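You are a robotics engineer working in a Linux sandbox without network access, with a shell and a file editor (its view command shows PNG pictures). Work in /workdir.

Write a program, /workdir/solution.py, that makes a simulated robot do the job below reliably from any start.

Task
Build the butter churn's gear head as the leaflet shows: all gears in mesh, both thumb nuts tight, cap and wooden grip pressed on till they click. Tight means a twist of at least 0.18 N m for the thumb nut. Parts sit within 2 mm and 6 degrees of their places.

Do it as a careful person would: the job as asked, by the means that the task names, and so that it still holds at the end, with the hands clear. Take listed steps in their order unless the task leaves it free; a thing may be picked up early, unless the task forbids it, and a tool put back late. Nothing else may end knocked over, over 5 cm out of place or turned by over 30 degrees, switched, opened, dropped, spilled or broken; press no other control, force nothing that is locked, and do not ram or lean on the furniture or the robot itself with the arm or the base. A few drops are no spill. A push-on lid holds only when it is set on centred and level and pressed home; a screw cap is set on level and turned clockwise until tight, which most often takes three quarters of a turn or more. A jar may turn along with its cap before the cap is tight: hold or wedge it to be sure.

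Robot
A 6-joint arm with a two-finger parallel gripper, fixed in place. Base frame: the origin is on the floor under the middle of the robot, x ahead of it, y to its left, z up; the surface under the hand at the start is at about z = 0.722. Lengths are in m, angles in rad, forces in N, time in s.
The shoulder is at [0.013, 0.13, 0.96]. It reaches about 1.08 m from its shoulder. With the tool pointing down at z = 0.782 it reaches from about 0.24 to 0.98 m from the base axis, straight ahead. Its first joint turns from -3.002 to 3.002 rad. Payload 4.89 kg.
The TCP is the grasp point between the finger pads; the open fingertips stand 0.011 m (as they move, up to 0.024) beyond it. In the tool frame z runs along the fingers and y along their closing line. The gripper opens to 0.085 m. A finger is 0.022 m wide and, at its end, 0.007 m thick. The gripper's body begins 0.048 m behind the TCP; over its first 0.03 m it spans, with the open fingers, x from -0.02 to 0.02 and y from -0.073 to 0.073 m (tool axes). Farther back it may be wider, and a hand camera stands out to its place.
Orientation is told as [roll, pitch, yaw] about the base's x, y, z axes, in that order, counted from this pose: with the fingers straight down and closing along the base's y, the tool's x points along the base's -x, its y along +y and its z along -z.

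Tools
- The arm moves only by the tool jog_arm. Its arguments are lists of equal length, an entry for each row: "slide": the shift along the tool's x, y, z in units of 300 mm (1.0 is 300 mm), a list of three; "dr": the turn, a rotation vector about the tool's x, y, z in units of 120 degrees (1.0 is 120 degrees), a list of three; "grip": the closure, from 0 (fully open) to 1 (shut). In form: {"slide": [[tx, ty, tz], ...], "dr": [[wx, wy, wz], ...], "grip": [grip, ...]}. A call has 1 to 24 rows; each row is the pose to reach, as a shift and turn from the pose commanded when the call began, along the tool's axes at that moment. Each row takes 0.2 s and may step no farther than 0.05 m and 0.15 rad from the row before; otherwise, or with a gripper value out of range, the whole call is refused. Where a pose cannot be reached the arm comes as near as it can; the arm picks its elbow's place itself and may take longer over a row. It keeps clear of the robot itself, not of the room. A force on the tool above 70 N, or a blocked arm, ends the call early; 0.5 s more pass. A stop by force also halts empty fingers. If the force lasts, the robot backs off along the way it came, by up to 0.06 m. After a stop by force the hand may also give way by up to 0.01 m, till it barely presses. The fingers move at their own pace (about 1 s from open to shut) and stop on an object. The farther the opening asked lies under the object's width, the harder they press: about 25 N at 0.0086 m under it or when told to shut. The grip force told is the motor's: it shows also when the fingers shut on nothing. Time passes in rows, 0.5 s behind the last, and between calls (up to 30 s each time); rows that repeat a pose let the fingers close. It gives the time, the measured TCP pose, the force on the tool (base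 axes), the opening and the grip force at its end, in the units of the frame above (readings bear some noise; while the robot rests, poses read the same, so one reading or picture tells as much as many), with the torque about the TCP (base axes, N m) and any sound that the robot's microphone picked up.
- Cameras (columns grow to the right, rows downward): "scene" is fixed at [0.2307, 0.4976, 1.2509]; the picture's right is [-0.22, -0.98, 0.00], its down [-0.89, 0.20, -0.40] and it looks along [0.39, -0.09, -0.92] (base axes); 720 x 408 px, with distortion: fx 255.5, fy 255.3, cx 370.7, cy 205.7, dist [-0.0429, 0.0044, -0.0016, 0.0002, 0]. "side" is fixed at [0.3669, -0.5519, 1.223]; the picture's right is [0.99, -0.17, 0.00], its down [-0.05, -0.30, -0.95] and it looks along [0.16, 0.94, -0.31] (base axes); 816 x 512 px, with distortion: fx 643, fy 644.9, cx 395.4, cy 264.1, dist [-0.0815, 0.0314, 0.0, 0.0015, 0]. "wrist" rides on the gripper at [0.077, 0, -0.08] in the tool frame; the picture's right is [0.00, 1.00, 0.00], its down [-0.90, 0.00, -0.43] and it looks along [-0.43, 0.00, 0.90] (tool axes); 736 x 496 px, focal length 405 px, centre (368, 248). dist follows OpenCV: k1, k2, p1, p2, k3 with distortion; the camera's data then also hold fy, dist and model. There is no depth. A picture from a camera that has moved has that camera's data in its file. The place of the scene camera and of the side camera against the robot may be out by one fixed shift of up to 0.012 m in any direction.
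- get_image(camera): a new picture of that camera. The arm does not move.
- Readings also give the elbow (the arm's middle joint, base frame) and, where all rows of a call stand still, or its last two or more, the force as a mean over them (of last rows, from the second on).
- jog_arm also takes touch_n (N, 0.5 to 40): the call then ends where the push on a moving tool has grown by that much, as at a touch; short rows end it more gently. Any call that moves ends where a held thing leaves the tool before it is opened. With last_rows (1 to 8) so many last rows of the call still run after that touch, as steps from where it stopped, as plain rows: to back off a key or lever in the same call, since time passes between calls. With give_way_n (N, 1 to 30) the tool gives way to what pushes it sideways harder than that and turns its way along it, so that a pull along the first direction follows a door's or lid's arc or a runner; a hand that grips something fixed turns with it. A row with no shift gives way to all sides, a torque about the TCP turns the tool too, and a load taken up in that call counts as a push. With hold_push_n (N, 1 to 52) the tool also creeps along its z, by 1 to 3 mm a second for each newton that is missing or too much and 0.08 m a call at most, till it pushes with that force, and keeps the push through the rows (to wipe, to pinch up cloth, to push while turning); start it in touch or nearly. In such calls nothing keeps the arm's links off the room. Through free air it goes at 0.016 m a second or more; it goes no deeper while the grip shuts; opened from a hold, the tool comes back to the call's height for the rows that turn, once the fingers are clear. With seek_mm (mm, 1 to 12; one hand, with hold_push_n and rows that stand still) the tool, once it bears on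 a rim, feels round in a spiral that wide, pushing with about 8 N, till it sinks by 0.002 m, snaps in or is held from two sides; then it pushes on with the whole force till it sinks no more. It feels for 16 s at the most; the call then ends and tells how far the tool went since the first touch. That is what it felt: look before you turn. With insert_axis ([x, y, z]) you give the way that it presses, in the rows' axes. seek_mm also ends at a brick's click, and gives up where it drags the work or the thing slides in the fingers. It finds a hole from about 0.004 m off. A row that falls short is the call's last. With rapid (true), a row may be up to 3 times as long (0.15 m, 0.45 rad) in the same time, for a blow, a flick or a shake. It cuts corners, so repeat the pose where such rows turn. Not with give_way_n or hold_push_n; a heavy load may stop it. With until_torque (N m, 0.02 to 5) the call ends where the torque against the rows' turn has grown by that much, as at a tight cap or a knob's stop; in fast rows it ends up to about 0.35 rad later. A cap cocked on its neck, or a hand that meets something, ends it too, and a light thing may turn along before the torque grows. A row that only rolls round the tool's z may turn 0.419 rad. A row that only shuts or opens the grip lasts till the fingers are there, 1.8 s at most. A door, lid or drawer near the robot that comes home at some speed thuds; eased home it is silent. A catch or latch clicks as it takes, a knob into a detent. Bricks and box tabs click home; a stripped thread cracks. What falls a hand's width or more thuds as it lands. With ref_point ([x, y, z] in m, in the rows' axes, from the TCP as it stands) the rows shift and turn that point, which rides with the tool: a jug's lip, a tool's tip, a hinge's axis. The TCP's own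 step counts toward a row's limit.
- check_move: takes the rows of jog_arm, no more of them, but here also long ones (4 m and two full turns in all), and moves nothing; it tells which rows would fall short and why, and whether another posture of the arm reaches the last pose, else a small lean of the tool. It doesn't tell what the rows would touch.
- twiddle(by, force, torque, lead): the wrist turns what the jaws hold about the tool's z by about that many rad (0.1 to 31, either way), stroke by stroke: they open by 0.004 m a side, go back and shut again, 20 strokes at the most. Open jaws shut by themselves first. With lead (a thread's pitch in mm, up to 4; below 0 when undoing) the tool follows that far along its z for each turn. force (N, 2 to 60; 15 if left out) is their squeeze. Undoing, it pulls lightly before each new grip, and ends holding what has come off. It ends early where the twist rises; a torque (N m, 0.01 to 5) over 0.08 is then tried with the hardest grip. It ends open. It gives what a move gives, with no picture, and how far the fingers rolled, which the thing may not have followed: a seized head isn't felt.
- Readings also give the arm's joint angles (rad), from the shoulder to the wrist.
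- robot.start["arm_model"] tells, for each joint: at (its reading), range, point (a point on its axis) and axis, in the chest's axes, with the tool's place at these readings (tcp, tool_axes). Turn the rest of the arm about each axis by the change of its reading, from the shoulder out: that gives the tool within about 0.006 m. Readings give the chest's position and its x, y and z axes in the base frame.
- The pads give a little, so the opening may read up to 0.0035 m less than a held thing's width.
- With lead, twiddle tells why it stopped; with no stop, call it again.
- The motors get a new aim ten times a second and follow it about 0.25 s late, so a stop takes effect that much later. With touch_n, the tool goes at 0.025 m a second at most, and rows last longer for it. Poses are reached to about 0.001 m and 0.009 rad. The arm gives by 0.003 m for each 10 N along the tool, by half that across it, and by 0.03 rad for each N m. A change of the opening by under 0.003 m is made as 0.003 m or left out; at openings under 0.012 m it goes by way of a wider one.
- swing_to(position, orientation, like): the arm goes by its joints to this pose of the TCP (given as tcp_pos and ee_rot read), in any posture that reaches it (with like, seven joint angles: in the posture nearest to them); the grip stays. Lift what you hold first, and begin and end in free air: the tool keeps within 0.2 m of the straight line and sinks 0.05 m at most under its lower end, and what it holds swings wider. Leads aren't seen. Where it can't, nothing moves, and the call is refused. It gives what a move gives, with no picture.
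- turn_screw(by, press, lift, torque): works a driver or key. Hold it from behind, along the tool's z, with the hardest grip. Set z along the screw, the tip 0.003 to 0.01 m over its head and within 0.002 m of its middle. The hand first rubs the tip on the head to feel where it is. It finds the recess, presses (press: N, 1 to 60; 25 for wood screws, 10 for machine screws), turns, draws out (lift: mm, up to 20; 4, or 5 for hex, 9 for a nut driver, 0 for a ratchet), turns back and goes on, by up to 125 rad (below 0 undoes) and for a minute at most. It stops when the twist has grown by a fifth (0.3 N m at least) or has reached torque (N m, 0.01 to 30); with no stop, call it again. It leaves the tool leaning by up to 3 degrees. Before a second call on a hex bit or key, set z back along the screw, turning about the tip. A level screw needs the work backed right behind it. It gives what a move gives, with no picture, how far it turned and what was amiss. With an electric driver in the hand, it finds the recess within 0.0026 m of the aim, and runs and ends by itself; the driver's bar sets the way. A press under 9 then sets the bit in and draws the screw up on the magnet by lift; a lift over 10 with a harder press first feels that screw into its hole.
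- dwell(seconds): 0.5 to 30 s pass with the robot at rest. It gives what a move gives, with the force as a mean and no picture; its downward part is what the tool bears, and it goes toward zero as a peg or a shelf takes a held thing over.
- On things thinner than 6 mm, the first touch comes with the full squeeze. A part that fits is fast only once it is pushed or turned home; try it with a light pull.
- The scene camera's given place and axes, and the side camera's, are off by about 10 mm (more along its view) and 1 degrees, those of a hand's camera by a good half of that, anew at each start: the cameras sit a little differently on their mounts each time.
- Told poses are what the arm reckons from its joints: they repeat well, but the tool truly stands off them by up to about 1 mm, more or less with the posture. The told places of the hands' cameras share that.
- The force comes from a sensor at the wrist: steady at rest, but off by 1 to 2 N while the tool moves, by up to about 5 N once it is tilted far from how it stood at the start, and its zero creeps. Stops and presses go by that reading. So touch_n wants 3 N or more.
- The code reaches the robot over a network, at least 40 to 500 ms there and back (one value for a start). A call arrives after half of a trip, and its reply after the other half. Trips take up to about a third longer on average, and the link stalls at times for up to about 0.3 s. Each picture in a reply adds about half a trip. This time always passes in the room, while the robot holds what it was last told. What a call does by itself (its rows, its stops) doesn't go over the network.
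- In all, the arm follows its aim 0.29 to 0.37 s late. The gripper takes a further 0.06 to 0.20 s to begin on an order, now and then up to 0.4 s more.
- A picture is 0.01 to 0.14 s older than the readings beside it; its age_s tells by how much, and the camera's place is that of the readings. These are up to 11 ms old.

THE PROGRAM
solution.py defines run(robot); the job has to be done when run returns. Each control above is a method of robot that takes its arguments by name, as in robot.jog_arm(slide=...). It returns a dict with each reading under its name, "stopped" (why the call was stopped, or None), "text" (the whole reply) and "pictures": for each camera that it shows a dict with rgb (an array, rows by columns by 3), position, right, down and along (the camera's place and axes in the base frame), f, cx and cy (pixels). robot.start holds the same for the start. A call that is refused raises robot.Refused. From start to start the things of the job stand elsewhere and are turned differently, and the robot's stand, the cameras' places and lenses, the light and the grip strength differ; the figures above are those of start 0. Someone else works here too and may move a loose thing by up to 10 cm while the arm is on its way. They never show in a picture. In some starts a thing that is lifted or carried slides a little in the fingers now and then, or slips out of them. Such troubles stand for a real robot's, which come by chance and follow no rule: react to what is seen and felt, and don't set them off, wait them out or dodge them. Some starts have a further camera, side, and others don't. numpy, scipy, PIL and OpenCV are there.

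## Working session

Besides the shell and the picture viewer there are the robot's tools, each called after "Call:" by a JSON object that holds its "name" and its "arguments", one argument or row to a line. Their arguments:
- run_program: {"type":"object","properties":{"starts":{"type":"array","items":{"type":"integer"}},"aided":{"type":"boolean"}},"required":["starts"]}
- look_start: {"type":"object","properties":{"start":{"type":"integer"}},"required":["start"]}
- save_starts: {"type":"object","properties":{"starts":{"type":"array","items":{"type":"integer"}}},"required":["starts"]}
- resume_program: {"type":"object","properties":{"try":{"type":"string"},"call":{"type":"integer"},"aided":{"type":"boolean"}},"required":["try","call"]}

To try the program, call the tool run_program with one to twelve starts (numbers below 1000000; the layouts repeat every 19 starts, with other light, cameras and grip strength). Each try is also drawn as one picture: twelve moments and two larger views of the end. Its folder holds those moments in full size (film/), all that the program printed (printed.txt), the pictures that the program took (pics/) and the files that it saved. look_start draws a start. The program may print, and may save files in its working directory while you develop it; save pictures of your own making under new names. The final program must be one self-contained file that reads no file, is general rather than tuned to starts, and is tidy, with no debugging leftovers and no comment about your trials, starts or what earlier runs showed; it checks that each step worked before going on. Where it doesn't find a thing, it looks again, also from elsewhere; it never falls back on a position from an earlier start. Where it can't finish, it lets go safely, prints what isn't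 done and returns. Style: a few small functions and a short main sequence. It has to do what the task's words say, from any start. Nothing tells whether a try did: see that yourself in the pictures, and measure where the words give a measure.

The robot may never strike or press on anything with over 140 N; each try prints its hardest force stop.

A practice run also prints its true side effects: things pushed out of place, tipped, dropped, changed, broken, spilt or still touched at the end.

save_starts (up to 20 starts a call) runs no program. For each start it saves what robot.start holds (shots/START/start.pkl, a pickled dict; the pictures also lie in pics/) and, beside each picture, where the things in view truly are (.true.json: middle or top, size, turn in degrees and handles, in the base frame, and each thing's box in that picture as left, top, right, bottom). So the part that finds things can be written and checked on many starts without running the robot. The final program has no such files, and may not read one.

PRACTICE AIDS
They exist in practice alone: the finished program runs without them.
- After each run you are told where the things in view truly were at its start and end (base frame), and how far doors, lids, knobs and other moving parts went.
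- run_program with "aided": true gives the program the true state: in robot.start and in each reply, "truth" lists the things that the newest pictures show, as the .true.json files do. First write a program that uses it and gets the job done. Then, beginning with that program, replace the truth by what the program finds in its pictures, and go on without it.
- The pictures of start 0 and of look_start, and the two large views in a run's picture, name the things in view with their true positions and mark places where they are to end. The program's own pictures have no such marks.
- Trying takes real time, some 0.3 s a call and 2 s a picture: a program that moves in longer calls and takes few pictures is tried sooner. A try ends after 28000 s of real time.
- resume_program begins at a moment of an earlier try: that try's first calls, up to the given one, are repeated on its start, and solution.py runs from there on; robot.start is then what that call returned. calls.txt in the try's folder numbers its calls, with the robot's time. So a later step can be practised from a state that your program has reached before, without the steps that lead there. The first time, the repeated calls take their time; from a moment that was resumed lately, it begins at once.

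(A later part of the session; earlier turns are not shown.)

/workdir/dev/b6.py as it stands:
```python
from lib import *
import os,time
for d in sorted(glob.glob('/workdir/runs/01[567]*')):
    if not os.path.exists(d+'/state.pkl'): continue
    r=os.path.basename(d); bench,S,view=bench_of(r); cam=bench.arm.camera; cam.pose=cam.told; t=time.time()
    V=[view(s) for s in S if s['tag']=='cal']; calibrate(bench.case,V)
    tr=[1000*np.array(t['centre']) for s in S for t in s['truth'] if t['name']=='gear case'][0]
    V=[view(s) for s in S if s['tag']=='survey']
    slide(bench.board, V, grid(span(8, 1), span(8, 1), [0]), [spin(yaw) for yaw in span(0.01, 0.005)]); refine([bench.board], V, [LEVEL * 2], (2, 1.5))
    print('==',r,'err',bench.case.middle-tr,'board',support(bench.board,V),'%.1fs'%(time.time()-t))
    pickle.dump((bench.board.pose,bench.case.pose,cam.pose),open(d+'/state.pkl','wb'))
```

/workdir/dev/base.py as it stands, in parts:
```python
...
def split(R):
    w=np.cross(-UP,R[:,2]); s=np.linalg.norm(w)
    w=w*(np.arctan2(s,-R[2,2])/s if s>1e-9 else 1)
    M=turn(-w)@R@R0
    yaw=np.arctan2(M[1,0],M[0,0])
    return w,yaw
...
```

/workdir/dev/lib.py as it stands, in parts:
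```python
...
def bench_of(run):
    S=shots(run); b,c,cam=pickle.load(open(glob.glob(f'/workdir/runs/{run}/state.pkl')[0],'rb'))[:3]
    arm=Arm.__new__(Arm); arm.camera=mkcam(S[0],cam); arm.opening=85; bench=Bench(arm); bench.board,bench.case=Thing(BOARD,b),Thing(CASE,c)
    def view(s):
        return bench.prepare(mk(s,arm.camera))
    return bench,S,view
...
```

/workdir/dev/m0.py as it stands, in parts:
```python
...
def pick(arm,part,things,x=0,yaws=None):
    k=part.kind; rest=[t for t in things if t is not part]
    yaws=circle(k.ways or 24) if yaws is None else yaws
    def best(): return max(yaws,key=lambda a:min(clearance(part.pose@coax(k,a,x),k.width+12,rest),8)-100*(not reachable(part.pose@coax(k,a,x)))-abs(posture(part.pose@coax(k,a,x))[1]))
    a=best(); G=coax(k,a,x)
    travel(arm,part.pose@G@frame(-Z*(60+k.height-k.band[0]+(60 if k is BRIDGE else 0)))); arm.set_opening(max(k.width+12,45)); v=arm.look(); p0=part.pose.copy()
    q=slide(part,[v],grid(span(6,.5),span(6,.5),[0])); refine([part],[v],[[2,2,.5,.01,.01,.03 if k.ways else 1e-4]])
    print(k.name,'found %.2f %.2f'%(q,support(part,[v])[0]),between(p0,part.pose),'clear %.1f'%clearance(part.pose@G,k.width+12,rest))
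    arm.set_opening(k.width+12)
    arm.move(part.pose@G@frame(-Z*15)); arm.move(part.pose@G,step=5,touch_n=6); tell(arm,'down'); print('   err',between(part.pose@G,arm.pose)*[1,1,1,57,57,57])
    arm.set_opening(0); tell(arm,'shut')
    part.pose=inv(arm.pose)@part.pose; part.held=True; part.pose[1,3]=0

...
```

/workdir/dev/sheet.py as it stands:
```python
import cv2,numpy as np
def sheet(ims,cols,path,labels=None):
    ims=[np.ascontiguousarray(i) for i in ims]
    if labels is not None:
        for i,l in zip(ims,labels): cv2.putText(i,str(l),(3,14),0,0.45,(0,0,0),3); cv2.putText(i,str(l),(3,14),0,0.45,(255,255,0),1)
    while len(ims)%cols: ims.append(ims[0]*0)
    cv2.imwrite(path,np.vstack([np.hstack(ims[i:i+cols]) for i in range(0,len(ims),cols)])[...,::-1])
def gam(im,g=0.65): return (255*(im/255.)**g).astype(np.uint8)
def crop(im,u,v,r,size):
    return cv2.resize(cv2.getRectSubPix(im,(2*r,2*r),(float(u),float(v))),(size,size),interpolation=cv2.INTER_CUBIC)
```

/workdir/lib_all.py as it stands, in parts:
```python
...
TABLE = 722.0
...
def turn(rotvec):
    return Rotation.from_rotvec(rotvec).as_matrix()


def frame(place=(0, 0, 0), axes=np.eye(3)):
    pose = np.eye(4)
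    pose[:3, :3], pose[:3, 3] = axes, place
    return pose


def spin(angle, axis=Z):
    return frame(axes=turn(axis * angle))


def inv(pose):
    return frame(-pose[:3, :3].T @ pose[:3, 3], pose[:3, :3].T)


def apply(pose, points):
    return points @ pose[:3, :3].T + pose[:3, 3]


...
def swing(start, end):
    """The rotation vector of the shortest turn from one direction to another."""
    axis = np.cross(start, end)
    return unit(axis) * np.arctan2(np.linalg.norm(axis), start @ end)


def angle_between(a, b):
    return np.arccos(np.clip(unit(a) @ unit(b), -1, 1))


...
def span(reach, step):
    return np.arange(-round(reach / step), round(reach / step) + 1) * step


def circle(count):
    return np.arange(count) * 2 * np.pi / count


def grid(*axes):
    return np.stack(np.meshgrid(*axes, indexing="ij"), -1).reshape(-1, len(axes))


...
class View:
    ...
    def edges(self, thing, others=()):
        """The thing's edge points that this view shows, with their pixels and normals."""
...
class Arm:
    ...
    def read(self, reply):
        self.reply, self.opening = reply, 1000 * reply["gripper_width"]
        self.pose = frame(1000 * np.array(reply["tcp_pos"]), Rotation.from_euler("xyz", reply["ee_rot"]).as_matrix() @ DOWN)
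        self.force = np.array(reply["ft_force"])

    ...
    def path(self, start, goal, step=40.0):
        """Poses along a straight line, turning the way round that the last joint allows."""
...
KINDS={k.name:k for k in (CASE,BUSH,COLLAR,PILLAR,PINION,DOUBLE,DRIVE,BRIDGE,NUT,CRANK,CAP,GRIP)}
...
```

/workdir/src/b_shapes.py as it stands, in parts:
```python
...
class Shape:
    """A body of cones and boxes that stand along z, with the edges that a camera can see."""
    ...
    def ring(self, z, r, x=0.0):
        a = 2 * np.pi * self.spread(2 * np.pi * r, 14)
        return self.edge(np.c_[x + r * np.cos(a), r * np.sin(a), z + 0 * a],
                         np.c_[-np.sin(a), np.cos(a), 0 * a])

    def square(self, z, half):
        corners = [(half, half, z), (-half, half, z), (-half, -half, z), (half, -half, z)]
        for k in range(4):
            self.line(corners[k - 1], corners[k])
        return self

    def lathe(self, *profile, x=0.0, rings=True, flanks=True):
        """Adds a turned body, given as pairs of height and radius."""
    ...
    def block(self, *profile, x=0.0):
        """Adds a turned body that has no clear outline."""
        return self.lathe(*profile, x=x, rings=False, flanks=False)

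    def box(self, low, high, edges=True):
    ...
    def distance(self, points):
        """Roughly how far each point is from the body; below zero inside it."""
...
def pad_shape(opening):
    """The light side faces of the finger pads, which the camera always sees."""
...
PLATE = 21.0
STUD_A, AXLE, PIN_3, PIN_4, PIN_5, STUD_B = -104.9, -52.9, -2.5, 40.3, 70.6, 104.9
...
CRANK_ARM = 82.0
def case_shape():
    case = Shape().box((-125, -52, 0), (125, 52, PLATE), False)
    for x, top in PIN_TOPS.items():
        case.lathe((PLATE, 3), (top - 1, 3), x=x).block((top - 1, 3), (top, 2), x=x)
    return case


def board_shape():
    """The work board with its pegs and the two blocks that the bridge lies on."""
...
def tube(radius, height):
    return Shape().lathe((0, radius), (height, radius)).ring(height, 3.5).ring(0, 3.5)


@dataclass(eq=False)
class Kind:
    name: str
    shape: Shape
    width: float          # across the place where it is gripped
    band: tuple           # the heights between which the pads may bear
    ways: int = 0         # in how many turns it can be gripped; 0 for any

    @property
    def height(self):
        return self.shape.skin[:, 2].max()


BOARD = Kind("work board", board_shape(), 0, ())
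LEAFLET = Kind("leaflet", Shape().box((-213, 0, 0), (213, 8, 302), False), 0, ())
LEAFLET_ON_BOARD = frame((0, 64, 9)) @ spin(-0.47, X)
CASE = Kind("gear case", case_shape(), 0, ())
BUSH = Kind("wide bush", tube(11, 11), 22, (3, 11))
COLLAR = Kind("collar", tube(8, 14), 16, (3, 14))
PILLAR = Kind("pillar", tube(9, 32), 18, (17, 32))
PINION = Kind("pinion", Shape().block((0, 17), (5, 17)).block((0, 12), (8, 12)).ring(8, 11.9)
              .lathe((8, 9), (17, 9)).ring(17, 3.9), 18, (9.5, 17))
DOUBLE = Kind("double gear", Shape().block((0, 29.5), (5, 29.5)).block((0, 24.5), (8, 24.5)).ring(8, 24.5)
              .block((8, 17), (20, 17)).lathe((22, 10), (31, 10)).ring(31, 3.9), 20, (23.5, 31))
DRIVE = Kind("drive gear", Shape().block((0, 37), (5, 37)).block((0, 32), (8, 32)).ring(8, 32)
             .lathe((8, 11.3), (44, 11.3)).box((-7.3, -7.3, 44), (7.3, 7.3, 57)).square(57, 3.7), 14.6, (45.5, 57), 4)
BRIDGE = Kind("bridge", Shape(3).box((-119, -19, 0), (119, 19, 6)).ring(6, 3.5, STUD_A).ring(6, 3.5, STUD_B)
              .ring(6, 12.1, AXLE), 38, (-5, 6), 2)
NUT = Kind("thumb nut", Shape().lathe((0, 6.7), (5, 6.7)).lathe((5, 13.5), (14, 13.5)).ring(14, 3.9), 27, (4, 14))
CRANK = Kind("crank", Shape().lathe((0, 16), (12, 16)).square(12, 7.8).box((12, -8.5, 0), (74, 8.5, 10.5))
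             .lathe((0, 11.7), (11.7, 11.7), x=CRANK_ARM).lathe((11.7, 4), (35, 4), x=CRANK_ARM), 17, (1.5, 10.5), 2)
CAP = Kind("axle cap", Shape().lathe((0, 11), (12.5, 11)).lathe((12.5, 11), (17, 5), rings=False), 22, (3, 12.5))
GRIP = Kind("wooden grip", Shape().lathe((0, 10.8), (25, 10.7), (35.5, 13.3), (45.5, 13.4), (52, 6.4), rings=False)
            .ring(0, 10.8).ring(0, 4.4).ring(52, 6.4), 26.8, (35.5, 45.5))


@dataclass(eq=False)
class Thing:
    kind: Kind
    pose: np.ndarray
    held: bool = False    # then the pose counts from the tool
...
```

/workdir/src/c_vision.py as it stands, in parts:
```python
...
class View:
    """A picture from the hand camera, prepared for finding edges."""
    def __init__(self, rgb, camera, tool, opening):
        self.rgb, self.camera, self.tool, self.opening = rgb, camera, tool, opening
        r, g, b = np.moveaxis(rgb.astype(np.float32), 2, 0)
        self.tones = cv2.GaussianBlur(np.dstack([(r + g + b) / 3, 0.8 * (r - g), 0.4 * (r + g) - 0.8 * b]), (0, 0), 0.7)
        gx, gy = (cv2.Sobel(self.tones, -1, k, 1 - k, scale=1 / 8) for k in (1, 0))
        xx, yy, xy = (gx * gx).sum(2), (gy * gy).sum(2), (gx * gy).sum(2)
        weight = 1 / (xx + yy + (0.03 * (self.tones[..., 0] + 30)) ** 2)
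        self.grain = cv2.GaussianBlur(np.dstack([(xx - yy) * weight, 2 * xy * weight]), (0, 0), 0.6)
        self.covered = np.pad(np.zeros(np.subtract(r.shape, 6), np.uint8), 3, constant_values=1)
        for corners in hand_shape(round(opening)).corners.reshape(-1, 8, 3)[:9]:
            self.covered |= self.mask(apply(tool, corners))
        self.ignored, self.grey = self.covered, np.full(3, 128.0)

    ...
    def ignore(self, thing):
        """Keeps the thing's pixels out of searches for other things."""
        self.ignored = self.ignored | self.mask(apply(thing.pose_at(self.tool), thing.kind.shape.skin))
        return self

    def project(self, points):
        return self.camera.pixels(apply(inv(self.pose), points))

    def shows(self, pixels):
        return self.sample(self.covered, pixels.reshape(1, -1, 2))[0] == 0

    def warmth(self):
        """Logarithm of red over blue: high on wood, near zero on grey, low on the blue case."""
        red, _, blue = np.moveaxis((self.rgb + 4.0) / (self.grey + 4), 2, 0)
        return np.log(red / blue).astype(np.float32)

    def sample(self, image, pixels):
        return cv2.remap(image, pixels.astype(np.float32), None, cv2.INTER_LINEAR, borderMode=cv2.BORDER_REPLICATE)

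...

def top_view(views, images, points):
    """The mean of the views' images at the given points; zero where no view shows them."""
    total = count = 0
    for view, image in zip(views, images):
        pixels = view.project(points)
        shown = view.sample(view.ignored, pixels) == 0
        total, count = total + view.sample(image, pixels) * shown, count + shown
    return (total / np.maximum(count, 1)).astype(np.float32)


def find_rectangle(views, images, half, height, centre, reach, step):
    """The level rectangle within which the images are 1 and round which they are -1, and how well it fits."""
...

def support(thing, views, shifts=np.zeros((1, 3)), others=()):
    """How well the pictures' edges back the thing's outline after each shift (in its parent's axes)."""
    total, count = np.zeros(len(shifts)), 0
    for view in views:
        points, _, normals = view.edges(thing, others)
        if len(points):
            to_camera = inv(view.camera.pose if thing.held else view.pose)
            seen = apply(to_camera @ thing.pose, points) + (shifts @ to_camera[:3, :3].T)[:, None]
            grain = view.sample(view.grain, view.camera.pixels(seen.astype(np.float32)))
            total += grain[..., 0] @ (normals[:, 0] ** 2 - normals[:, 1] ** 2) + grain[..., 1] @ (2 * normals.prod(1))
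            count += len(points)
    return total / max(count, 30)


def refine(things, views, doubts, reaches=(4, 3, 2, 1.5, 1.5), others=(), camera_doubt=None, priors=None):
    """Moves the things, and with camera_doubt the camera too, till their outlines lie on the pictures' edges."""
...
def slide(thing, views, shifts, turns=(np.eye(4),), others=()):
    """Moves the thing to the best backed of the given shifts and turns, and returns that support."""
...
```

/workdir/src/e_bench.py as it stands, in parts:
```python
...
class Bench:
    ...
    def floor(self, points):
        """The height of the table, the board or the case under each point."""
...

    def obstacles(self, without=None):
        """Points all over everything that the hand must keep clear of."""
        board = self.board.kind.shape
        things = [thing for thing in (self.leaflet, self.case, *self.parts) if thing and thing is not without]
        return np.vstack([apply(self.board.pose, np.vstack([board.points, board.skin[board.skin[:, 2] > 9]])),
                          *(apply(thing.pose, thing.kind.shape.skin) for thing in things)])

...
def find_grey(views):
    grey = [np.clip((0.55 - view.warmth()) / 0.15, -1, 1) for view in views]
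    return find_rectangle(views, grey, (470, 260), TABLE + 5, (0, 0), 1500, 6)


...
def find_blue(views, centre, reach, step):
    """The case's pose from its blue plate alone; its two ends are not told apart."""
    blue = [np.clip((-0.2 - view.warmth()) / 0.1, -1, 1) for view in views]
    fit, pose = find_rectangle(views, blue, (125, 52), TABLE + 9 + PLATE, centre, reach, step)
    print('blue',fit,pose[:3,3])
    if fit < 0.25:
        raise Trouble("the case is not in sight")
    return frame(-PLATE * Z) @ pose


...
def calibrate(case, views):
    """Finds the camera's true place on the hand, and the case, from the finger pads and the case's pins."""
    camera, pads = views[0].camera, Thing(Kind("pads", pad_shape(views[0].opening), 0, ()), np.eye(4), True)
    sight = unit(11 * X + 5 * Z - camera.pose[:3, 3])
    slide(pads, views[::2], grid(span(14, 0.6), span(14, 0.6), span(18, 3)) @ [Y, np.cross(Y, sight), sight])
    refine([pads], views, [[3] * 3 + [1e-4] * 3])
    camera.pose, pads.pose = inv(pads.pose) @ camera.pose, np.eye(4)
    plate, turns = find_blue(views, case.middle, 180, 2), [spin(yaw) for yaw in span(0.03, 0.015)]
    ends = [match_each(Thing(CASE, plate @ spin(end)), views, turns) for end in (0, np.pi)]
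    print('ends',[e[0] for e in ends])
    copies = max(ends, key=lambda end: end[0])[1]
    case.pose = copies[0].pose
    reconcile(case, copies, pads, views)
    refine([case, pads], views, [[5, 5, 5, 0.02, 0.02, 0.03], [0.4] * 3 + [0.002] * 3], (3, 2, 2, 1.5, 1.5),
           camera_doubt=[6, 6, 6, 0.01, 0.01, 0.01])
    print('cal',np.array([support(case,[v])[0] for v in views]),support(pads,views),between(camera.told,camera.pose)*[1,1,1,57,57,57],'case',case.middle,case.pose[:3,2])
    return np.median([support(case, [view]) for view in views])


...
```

View /workdir/pics/t.png

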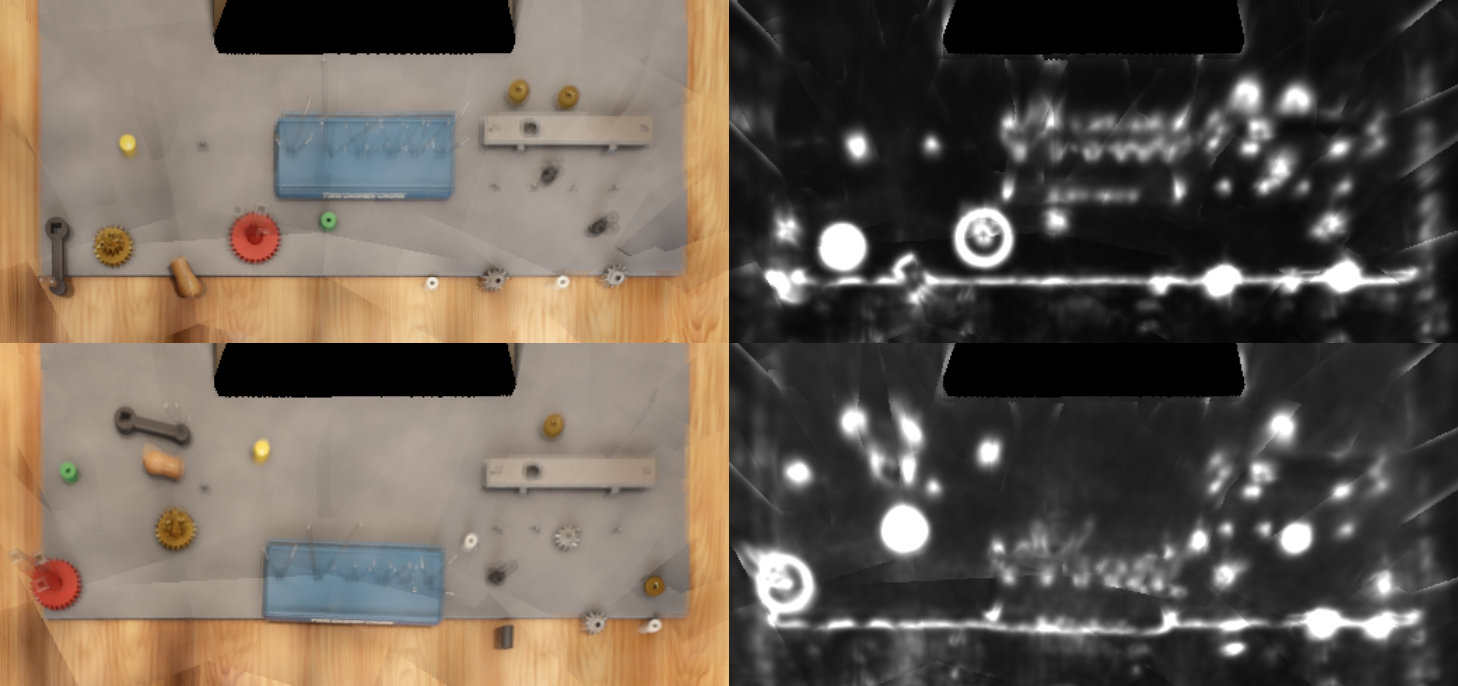

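```bash
cd /workdir && ./py - <<'E'
p='/workdir/src/c_vision.py'; s=open(p).read()
s=s.replace('''        self.covered = np.pad(''','''        self.energy = (xx + yy) * weight
        self.covered = np.pad(''')
a=s.index('    def warmth'); b=s.index('    def sample')
s=s[:a]+'''    def colours(self):
        """Logarithms of lightness, of red over green and of green over blue, all zero for the view's grey."""
        logs = np.log((self.rgb + 4.0) / (self.grey + 4))
        return (logs @ np.array([[1 / 3, 1, 0], [1 / 3, -1, 1], [1 / 3, 0, -1]])).astype(np.float32)

    def warmth(self):
        """High on wood, near zero on grey and low on the blue case."""
        return self.colours()[..., 1:].sum(2)

    def busyness(self):
        """High where edges of all directions meet, as on teeth and holes."""
        blurred = cv2.GaussianBlur(np.dstack([self.energy, self.grain]), (0, 0), 6)
        return blurred[..., 0] - np.hypot(blurred[..., 1], blurred[..., 2])

'''+s[b:]
a=s.index('def top_view'); b=s.index('def support')
s=s[:a]+'''def level_grid(centre, reach, step, height):
    axis = span(reach, step)
    return (grid(axis, axis, [height]) + (*centre[:2], 0)).reshape(len(axis), -1, 3)


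def top_view(views, images, points):
    """The mean of the views' images at the given points; zero where no view shows them."""
    total = count = 0
    for view, image in zip(views, images):
        pixels = view.project(points)
        shown = view.sample(view.ignored, pixels) == 0
        total, count = total + view.sample(image, pixels) * shown, count + shown
    return (total / np.maximum(count, 1)).astype(np.float32)


def rectangles(plan, points, half, yaws=span(np.pi / 2, 0.025)):
    """Yields the rectangles within which the plan is higher than round them, with that contrast, best first."""
    step = points[0, 1, 1] - points[0, 0, 1]
    cells, best, best_yaw = span(np.hypot(*half) + 5 * step, step), np.full(plan.shape, -1.0), np.zeros(plan.shape)
    for yaw in yaws:
        gap = (abs(grid(cells, cells) @ turn(Z * yaw)[:2, :2]) - half).max(1).reshape(len(cells), -1)
        inside, outside = abs(gap + 2.5 * step) <= 2.5 * step, abs(gap - 2.5 * step) < 2.5 * step
        score = cv2.filter2D(plan, -1, inside / inside.sum() - outside / outside.sum(), borderType=cv2.BORDER_CONSTANT)
        best_yaw[score > best], best = yaw, np.maximum(best, score)
    while True:
        peak = np.unravel_index(best.argmax(), best.shape)
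        yield best[peak], frame(points[peak], turn(Z * best_yaw[peak]))
        best[np.linalg.norm(points - points[peak], axis=2) < 16] = -1


'''+s[b:]
open(p,'w').write(s)

p='/workdir/src/e_bench.py'; s=open(p).read()
s=s.replace('''    grey = [np.clip((0.55 - view.warmth()) / 0.15, -1, 1) for view in views]
    return find_rectangle(views, grey, (470, 260), TABLE + 5, (0, 0), 1500, 6)''','''    points = level_grid((0, 0), 1500, 6, TABLE + 5)
    plan = top_view(views, [np.clip((0.55 - view.warmth()) / 0.3, -0.5, 0.5) for view in views], points)
    return next(rectangles(plan, points, (470, 260)))''')
s=s.replace('''    blue = [np.clip((-0.2 - view.warmth()) / 0.1, -1, 1) for view in views]
    fit, pose = find_rectangle(views, blue, (125, 52), TABLE + 9 + PLATE, centre, reach, step)''','''    points = level_grid(centre, reach, step, TABLE + 9 + PLATE)
    plan = top_view(views, [np.clip((-0.1 - view.warmth()) / 0.2, 0, 1) for view in views], points)
    fit, pose = next(rectangles(plan, points, (125, 52)))''')
s=s.replace('''    def obstacles(self''','''    def settle(self, thing):
        """Lowers or lifts the thing till it rests on the floor."""
        skin = apply(thing.pose, thing.kind.shape.skin)
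        thing.pose = frame(Z * (self.floor(skin) - skin[:, 2]).max()) @ thing.pose
        return thing

    def obstacles(self''')
open(p,'w').write(s)

p='/workdir/src/b_shapes.py'; s=open(p).read()
a=s.index('@dataclass(eq=False)\nclass Kind'); 
s=s[:a]+'''@dataclass(eq=False)
class Kind:
    name: str
    shape: Shape
    width: float = 0      # across the place where it is gripped
    band: tuple = ()      # the heights between which the pads may bear
    colour: tuple = ()    # as View.colours tells it
    ways: int = 0         # in how many turns it can be gripped; 0 for any

    @property
    def size(self):
        return np.ptp(self.shape.skin, axis=0)

    @property
    def middle(self):
        return self.shape.skin.min(0) + self.size / 2


BOARD = Kind("work board", board_shape())
LEAFLET = Kind("leaflet", Shape().box((-213, 0, 0), (213, 8, 302), False))
LEAFLET_ON_BOARD = frame((0, 64, 9)) @ spin(-0.47, X)
CASE = Kind("gear case", case_shape())
BUSH = Kind("wide bush", tube(11, 11), 22, (0, 11), (-0.2, -0.6, 0.55))
COLLAR = Kind("collar", tube(8, 14), 16, (0, 14), (0.45, -0.03, 0.03))
PILLAR = Kind("pillar", tube(9, 32), 18, (0, 32), (-1.05, 0.03, 0.02))
PINION = Kind("pinion", Shape().block((0, 17), (5, 17)).block((0, 12), (8, 12)).ring(8, 11.9)
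              .lathe((8, 9), (17, 9)).ring(17, 3.9), 18, (8, 17), (-0.25, 0.02, 0.04))
DOUBLE = Kind("double gear", Shape().block((0, 29.5), (5, 29.5)).block((0, 24.5), (8, 24.5)).ring(8, 24.5)
              .block((8, 17), (20, 17)).lathe((22, 10), (31, 10)).ring(31, 3.9), 20, (22, 31), (-0.75, 0.34, 1.0))
DRIVE = Kind("drive gear", Shape().block((0, 37), (5, 37)).block((0, 32), (8, 32)).ring(8, 32)
             .lathe((8, 11.3), (44, 11.3)).box((-7.3, -7.3, 44), (7.3, 7.3, 57)).square(57, 3.7),
             14.6, (44, 57), (-0.7, 1.15, 0.15), 4)
BRIDGE = Kind("bridge", Shape(3).box((-119, -19, 0), (119, 19, 6)).ring(6, 3.5, STUD_A).ring(6, 3.5, STUD_B)
              .ring(6, 12.1, AXLE), 38, (0, 6), (0.25, 0.03, 0.05), 2)
NUT = Kind("thumb nut", Shape().lathe((0, 6.7), (5, 6.7)).lathe((5, 13.5), (14, 13.5)).ring(14, 3.9),
           27, (5, 14), (-0.7, 0.31, 0.98))
CRANK = Kind("crank", Shape().lathe((0, 16), (12, 16)).square(12, 7.8).box((12, -8.5, 0), (74, 8.5, 10.5))
             .lathe((0, 11.7), (11.7, 11.7), x=CRANK_ARM).lathe((11.7, 4), (35, 4), x=CRANK_ARM),
             17, (0, 10.5), (-0.9, 0.06, 0.03), 2)
CAP = Kind("axle cap", Shape().lathe((0, 11), (12.5, 11)).lathe((12.5, 11), (17, 5), rings=False),
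           22, (0, 12.5), (0.1, 0.08, 0.87))
GRIP = Kind("wooden grip", Shape().lathe((0, 10.8), (25, 10.7), (35.5, 13.3), (45.5, 13.4), (52, 6.4), rings=False)
            .ring(0, 10.8).ring(0, 4.4).ring(52, 6.4), 26.8, (35.5, 45.5), (0.05, 0.3, 0.53))
TUBES = BUSH, COLLAR, PILLAR
KIT = [BRIDGE, DRIVE, DOUBLE, CRANK, GRIP, BUSH, CAP, NUT, NUT, PINION, PINION, PILLAR, PILLAR, COLLAR, COLLAR]


@dataclass(eq=False)
class Thing:
    kind: Kind
    pose: np.ndarray
    held: bool = False    # then the pose counts from the tool

    def pose_at(self, tool):
        return tool @ self.pose if self.held else self.pose

    @property
    def middle(self):
        return apply(self.pose, self.kind.middle)

    @property
    def tilt(self):
        return angle_between(self.pose[:3, 2], Z)
'''
open(p,'w').write(s)
p='/workdir/src/e_bench.py'; s=open(p).read()
s=s.replace('pad_shape(views[0].opening), 0, ())','pad_shape(views[0].opening))'); open(p,'w').write(s)
E
cat > src/f_parts.py <<'E'
# ---------------------------------------------------------------- finding the parts

def likeness(colours, kind):
    """How well colours suit the kind, from 0 to 1."""
    spread = np.array([0.4, 0.07, 0.07]) + 0.2 * np.linalg.norm(kind.colour[1:]) * np.array([0.8, 1, 1.2])
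    return np.exp(-0.5 * (((colours - kind.colour) / spread) ** 2).sum(-1))


def has_colour(part, views):
    samples = [view.sample(view.colours(), view.project(apply(part.pose, part.kind.shape.skin))[None])[0] for view in views]
    return likeness(np.median(np.vstack(samples), axis=0), part.kind) > 0.08


def attitudes(kind, level):
    """The ways that a part may stand, or else lean, lie or stand on its head."""
    if kind.ways == 2:
        rolls = (0,) if level else (-np.pi / 2, -0.4, 0.4, np.pi / 2, np.pi)
        return [spin(end + yaw) @ spin(roll, X) for end, yaw, roll in grid((0, np.pi), span(0.05, 0.025), rolls)]
    if level:
        return [spin(yaw) for yaw in circle(4 if kind.ways else 1) / 4]
    tilts = [(0.35, 6), (0.75, 10), (1.2, 16), (1.55, 16), (1.9, 16), (2.4, 10), (np.pi, 1)]
    return [spin(yaw) @ spin(tilt, Y) for tilt, count in tilts[:4 if kind in TUBES else None] for yaw in circle(count)]


def polish(bench, part, views):
    """Fits the part's pose in full, and stands it level if it nearly is. Returns the support."""
    refine([part], views, [[3, 3, 3, 0.2, 0.2, 0.2 if part.kind.ways else 1e-4]], (3, 2, 2, 1.5))
    level = bench.settle(Thing(part.kind, part.pose @ frame(axes=turn(swing(Z, part.pose[2, :3])))))
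    if part.tilt < 0.15 and abs(level.pose[2, 3] - part.pose[2, 3]) < 4:
        refine([level], views, [[3, 3, 1, 0.005, 0.005, 0.2 if part.kind.ways else 1e-4]], (2, 1.5))
        if support(level, views) > 0.94 * support(part, views):
            part.pose = level.pose
    return support(part, views)[0]


def best_fit(bench, kind, spot, views, level):
    """The best backed pose of such a part near the spot, with its support."""
    reach = 18 if kind is GRIP else 9
    flat = np.ptp(bench.floor(spot[:3, 3] + grid(span(24, 8), span(24, 8), [0]))) == 0
    shifts = grid(span(reach, 1.5), span(reach, 1.5), [0] if flat else [-8, -4, 0])
    trials = [bench.settle(Thing(kind, spot @ way @ frame(-kind.middle))) for way in attitudes(kind, level)]
    scores = [slide(trial, views, shifts) for trial in trials]
    fits = [(polish(bench, trials[k], views), trials[k]) for k in np.argsort(scores)[-3:]]
    return max(fits, key=lambda fit: fit[0])


def views_of(point, views, count=3):
    """The nearest views that show the point and its surroundings."""
    patch = point + grid((-12, 0, 12), (-12, 0, 12), [0])
    showing = [view for view in views if view.shows(view.project(patch)).mean() > 0.7]
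    return sorted(showing, key=lambda view: np.linalg.norm(view.pose[:3, 3] - point))[:count]


def spots(bench, kind, views, points, busy):
    """Places whose colour and size suit the kind, best first."""
    plan = top_view(views, [likeness(view.colours(), kind).astype(np.float32) for view in views], points)
    if kind.ways == 2:
        return rectangles(plan, points, (kind.size[0] / 2, kind.width / 2 + 2 * (kind is CRANK)))
    plan *= busy + (0 if kind is PINION else 0.15)
    return rectangles(plan, points, np.full(2, 0.42 * kind.size[0]), [0])


def search(bench, kind, count, views, points, busy):
    """Up to that many parts of the kind that the views show."""
    found = []
    for _, (contrast, spot) in zip(range(count + 3), spots(bench, kind, views, points, busy)):
        near = views_of(spot[:3, 3], views)
        if sum(score > SURE for score, _ in found) >= count or contrast < 0.01:
            break
        if near:
            score, part = best_fit(bench, kind, spot, near, True)
            if score < SURE or np.ptp(bench.floor(apply(part.pose, kind.shape.skin))) > 0 and kind.ways != 2:
                score, part = max((score, part), best_fit(bench, kind, spot, near, False), key=lambda fit: fit[0] - 0.01 * fit[1].tilt)
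            if DEBUG is not None: DEBUG.append((kind.name,contrast,spot[:3,3],score,part,has_colour(part,near)))
            if score > LIKELY and has_colour(part, near):
                found.append((score, part))
    parts = []
    for _, part in sorted(found, key=lambda fit: -fit[0]):
        if not any(overlap(part, other) for other in parts + bench.parts):
            parts.append(part)
    return parts[:count]


def overlap(part, other):
    return other.kind.shape.distance(apply(inv(other.pose), part.middle[None])).min() < 3


def scan(bench, views, wanted, centre, reach):
    """Adds the wanted parts that the views show within reach of the centre."""
    points = level_grid(centre, reach, 2, TABLE + 20)
    busy = top_view(views, [view.busyness() for view in views], points)
    for kind in dict.fromkeys(wanted):
        for part in search(bench, kind, wanted.count(kind), views, points, busy):
            bench.parts.append(part)
            for view in views:
                view.ignore(part)


SURE, LIKELY = 0.5, 0.3
DEBUG=None
E
cat > dev/c2.py <<'E'
import lib
from lib import *
import os,time,sys
for d in sorted(glob.glob('/workdir/runs/01[5679]*')):
    r=os.path.basename(d)
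    if not os.path.exists(d+'/state.pkl') or (sys.argv[1:] and not any(r.endswith(a) for a in sys.argv[1:])): continue
    bench,S,view=bench_of(r); V=[view(s) for s in S if s['tag']=='survey']; lib.DEBUG=[]
    T=list({(t['name'],tuple(np.round(t['centre'],2))):t for s in S for t in s['truth'] if t['name'] in KINDS and t['name']!='gear case'}.values())
    t0=time.time(); scan(bench,V,KIT,apply(bench.board.pose,np.array([0,-110,0.])),560); out=[]; sc=[]
    for t in T:
        c=1000*np.array(t['centre']); m=[p for p in bench.parts if p.kind.name==t['name'] and np.linalg.norm(p.middle-c)<15]
        if not m: out.append('MISS %s t%d %s'%(t['name'],t['tilt'],[('%.2f %.2f'%(x[1],x[3]),x[5]) for x in lib.DEBUG if x[0]==t['name'] and np.linalg.norm(x[2][:2]-c[:2])<30])); continue
        p=m[0]; e=np.linalg.norm(p.middle-c); tl=np.degrees(p.tilt); tt=t['tilt']
        if p.kind in TUBES: tl,tt=min(tl,180-tl),min(tt,180-tt)
        s=[x[3] for x in lib.DEBUG if x[4] is p][0]; sc.append(s)
        if e>2 or abs(tl-tt)>4 or s<.45: out.append('%s e%.1f t%d/%d s%.2f'%(t['name'],e,tl,tt,s))
    false=[(x[0][:6],round(x[3],2)) for x in lib.DEBUG if x[5] and x[3]>.3 and not any(t['name']==x[0] and np.linalg.norm(x[4].middle-1000*np.array(t['centre']))<15 for t in T)]
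    print(r[4:],'%.0fs'%(time.time()-t0),len(bench.parts),'; '.join(out),'FALSE' if false else '',str(false).replace('np.float64','') if false else '',flush=True)
E
export OMP_NUM_THREADS=1; (./py dev/c2.py 19 31 20 21 22 24 25 26 27 > /tmp/a.txt 2>&1 & ./py dev/c2.py 38 32 33 34 35 36 37 50 > /tmp/b.txt 2>&1; wait); cat /tmp/a.txt /tmp/b.txt
```

```text
start19 14s 15 pinion e4.2 t107/0 s0.53; MISS double gear t0 [('0.30 0.50', np.True_)] FALSE [('double', (0.51)), ('pillar', (0.31))]
start31 18s 14 pinion e7.5 t111/0 s0.53; MISS pinion t0 [('0.12 0.41', np.True_)]; MISS double gear t0 [('0.22 0.54', np.True_)]; MISS pillar t0 []; pillar e6.5 t69/90 s0.52; MISS crank t0 []; wooden grip e1.9 t69/86 s0.72 FALSE [('double', (0.54)), ('wooden', (0.36)), ('pinion', (0.59)), ('pillar', (0.31))]
start20 14s 14 pinion e7.3 t110/0 s0.50; pinion e4.5 t108/0 s0.51; MISS double gear t0 [('0.25 0.47', np.True_)]; MISS pillar t0 []; MISS crank t0 []; MISS thumb nut t45 []; MISS wooden grip t86 [] FALSE [('bridge', (0.45)), ('double', (0.58)), ('crank', (0.67)), ('wooden', (0.38)), ('wooden', (0.65)), ('pinion', (0.38)), ('pillar', (0.32)), ('pillar', (0.38))]
start21 14s 15 pinion e5.4 t110/0 s0.42 FALSE [('pinion', (0.3)), ('pinion', (0.32))]
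start22 20s 15 MISS pinion t22 [('0.19 0.54', np.False_)]; MISS collar t0 []; pinion e6.8 t137/30 s0.40; MISS pillar t0 []; MISS bridge t0 []; MISS wooden grip t105 [] FALSE [('bridge', (0.55)), ('wooden', (0.34)), ('wooden', (0.3)), ('wooden', (0.33)), ('wooden', (0.38)), ('pinion', (0.37)), ('pinion', (0.31)), ('pillar', (0.33)), ('collar', (0.38))]
start24 13s 14 pinion e7.2 t110/0 s0.55; MISS pinion t0 [('0.23 0.38', np.True_)]; MISS pillar t0 []; MISS bridge t0 []; MISS thumb nut t14 []; wooden grip e2.3 t87/86 s0.73 FALSE [('bridge', (0.56)), ('thumb ', (0.51)), ('pinion', (0.55))]
start25 18s 15 pinion e8.3 t109/0 s0.43; pinion e8.6 t108/0 s0.47; MISS pillar t0 []; MISS bridge t0 []; MISS thumb nut t0 []; MISS wooden grip t86 [] FALSE [('bridge', (0.43)), ('bridge', (0.54)), ('double', (0.34)), ('crank', (0.37)), ('crank', (0.32)), ('crank', (0.4)), ('wooden', (0.55)), ('thumb ', (0.52)), ('pinion', (0.32)), ('pillar', (0.33))]
start26 15s 15 MISS pinion t0 [('0.18 0.34', np.True_), ('0.14 0.34', np.True_)]; pinion e5.9 t93/0 s0.54; MISS pillar t0 []; MISS pillar t0 []; MISS wooden grip t72 [] FALSE [('wooden', (0.67)), ('thumb ', (0.41)), ('pinion', (0.43)), ('pillar', (0.38)), ('pillar', (0.41))]
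start27 14s 15 pinion e10.6 t109/0 s0.46; pinion e6.5 t90/0 s0.58; MISS double gear t0 [('0.22 0.41', np.True_)]; pillar e8.5 t19/0 s0.47; MISS pillar t0 []; MISS bridge t0 []; MISS thumb nut t14 [] FALSE [('bridge', (0.56)), ('double', (0.37)), ('double', (0.84)), ('wooden', (0.45)), ('thumb ', (0.69)), ('pillar', (0.43))]
start38 15s 14 MISS pinion t0 [('0.18 0.40', np.True_)]; MISS pillar t0 [] FALSE [('bridge', (0.33)), ('pinion', (0.41))]
start32 14s 14 pinion e10.3 t179/0 s0.51; pinion e0.5 t0/0 s0.36; MISS thumb nut t42 []; MISS wooden grip t86 [] FALSE [('wooden', (0.62))]
start33 12s 13 pinion e1.6 t87/0 s0.67; MISS pinion t0 []; MISS pillar t0 []; MISS crank t0 []; MISS wooden grip t86 [] FALSE [('crank', (0.77)), ('wooden', (0.63))]
start34 16s 15 MISS pinion t20 [('0.18 0.43', np.True_)]; MISS pinion t0 [('0.15 0.40', np.True_), ('0.11 0.40', np.True_)]; MISS pillar t90 []; MISS bridge t0 []; MISS thumb nut t0 [] FALSE [('bridge', (0.55)), ('thumb ', (0.59)), ('pinion', (0.44)), ('pinion', (0.55)), ('pillar', (0.35))]
start35 15s 15 pinion e5.7 t92/0 s0.46; MISS bridge t0 []; MISS thumb nut t0 []; axle cap e2.0 t0/0 s0.88 FALSE [('bridge', (0.61)), ('thumb ', (0.59))]
start36 15s 15 MISS pinion t16 [('0.08 0.61', np.False_)]; MISS collar t0 [] FALSE [('thumb ', (0.41)), ('pinion', (0.52)), ('pillar', (0.42)), ('pillar', (0.36)), ('collar', (0.58)), ('collar', (0.42)), ('collar', (0.4))]
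start37 15s 15 pinion e5.9 t92/0 s0.66; collar e2.3 t0/0 s0.79; pinion e2.2 t0/0 s0.47; MISS pillar t0 []; MISS bridge t0 []; crank e2.1 t0/0 s0.65; MISS thumb nut t0 []; thumb nut e2.4 t89/90 s0.58; wooden grip e2.2 t85/86 s0.84 FALSE [('bridge', (0.6)), ('double', (0.38)), ('double', (0.38)), ('thumb ', (0.31)), ('thumb ', (0.6)), ('pillar', (0.31))]
start50 16s 14 pinion e7.7 t111/0 s0.62; MISS pinion t0 [('0.14 0.42', np.True_), ('0.09 0.28', np.True_)]; MISS collar t0 []; MISS double gear t0 [('0.23 0.48', np.True_)]; MISS pillar t0 []; MISS pillar t90 []; MISS bridge t0 []; MISS crank t0 []; wooden grip e1.7 t90/86 s0.78 FALSE [('bridge', (0.56)), ('double', (0.58)), ('crank', (0.57)), ('wooden', (0.45)), ('thumb ', (0.49)), ('pinion', (0.43)), ('pillar', (0.33)), ('collar', (0.53))]
```

```bash
cd /workdir
cat > dev/c3.py <<'E'
import lib
from lib import *
import sys
r=glob.glob('/workdir/runs/01[5679]*_start'+sys.argv[1])[-1].split('/')[-1]
bench,S,view=bench_of(r); V=[view(s) for s in S if s['tag']=='survey']; lib.DEBUG=[]
scan(bench,V,KIT,apply(bench.board.pose,np.array([0,-110,0.])),560); ims=[]; L=[]
for n,c,spot,s,p,col in lib.DEBUG:
    if sys.argv[2:] and not any(a in n for a in sys.argv[2:]): continue
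    v=(views_of(p.middle,V) or V)[0]; rad=max(40,int(p.kind.size.max()*.9)); k=240/(2*rad); u=v.project(p.middle); im=crop(gam(v.rgb,.8),*u,rad,240)
    for q in v.edges(p)[1]:
        a,b=np.round((q-u)*k+119.5).astype(int)
        if 0<=a<239 and 0<=b<239: im[b:b+2,a:a+2]=(0,255,0) if p in bench.parts else (255,0,255)
    ims.append(im); L.append('%s c%.2f s%.2f t%d %s'%(n[:6],c,s,np.degrees(p.tilt),'' if col else 'X'))
sheet(ims[:30],6,'/workdir/pics/t.png',L)
E
./py dev/c3.py 20
```

```text
(no output)
```

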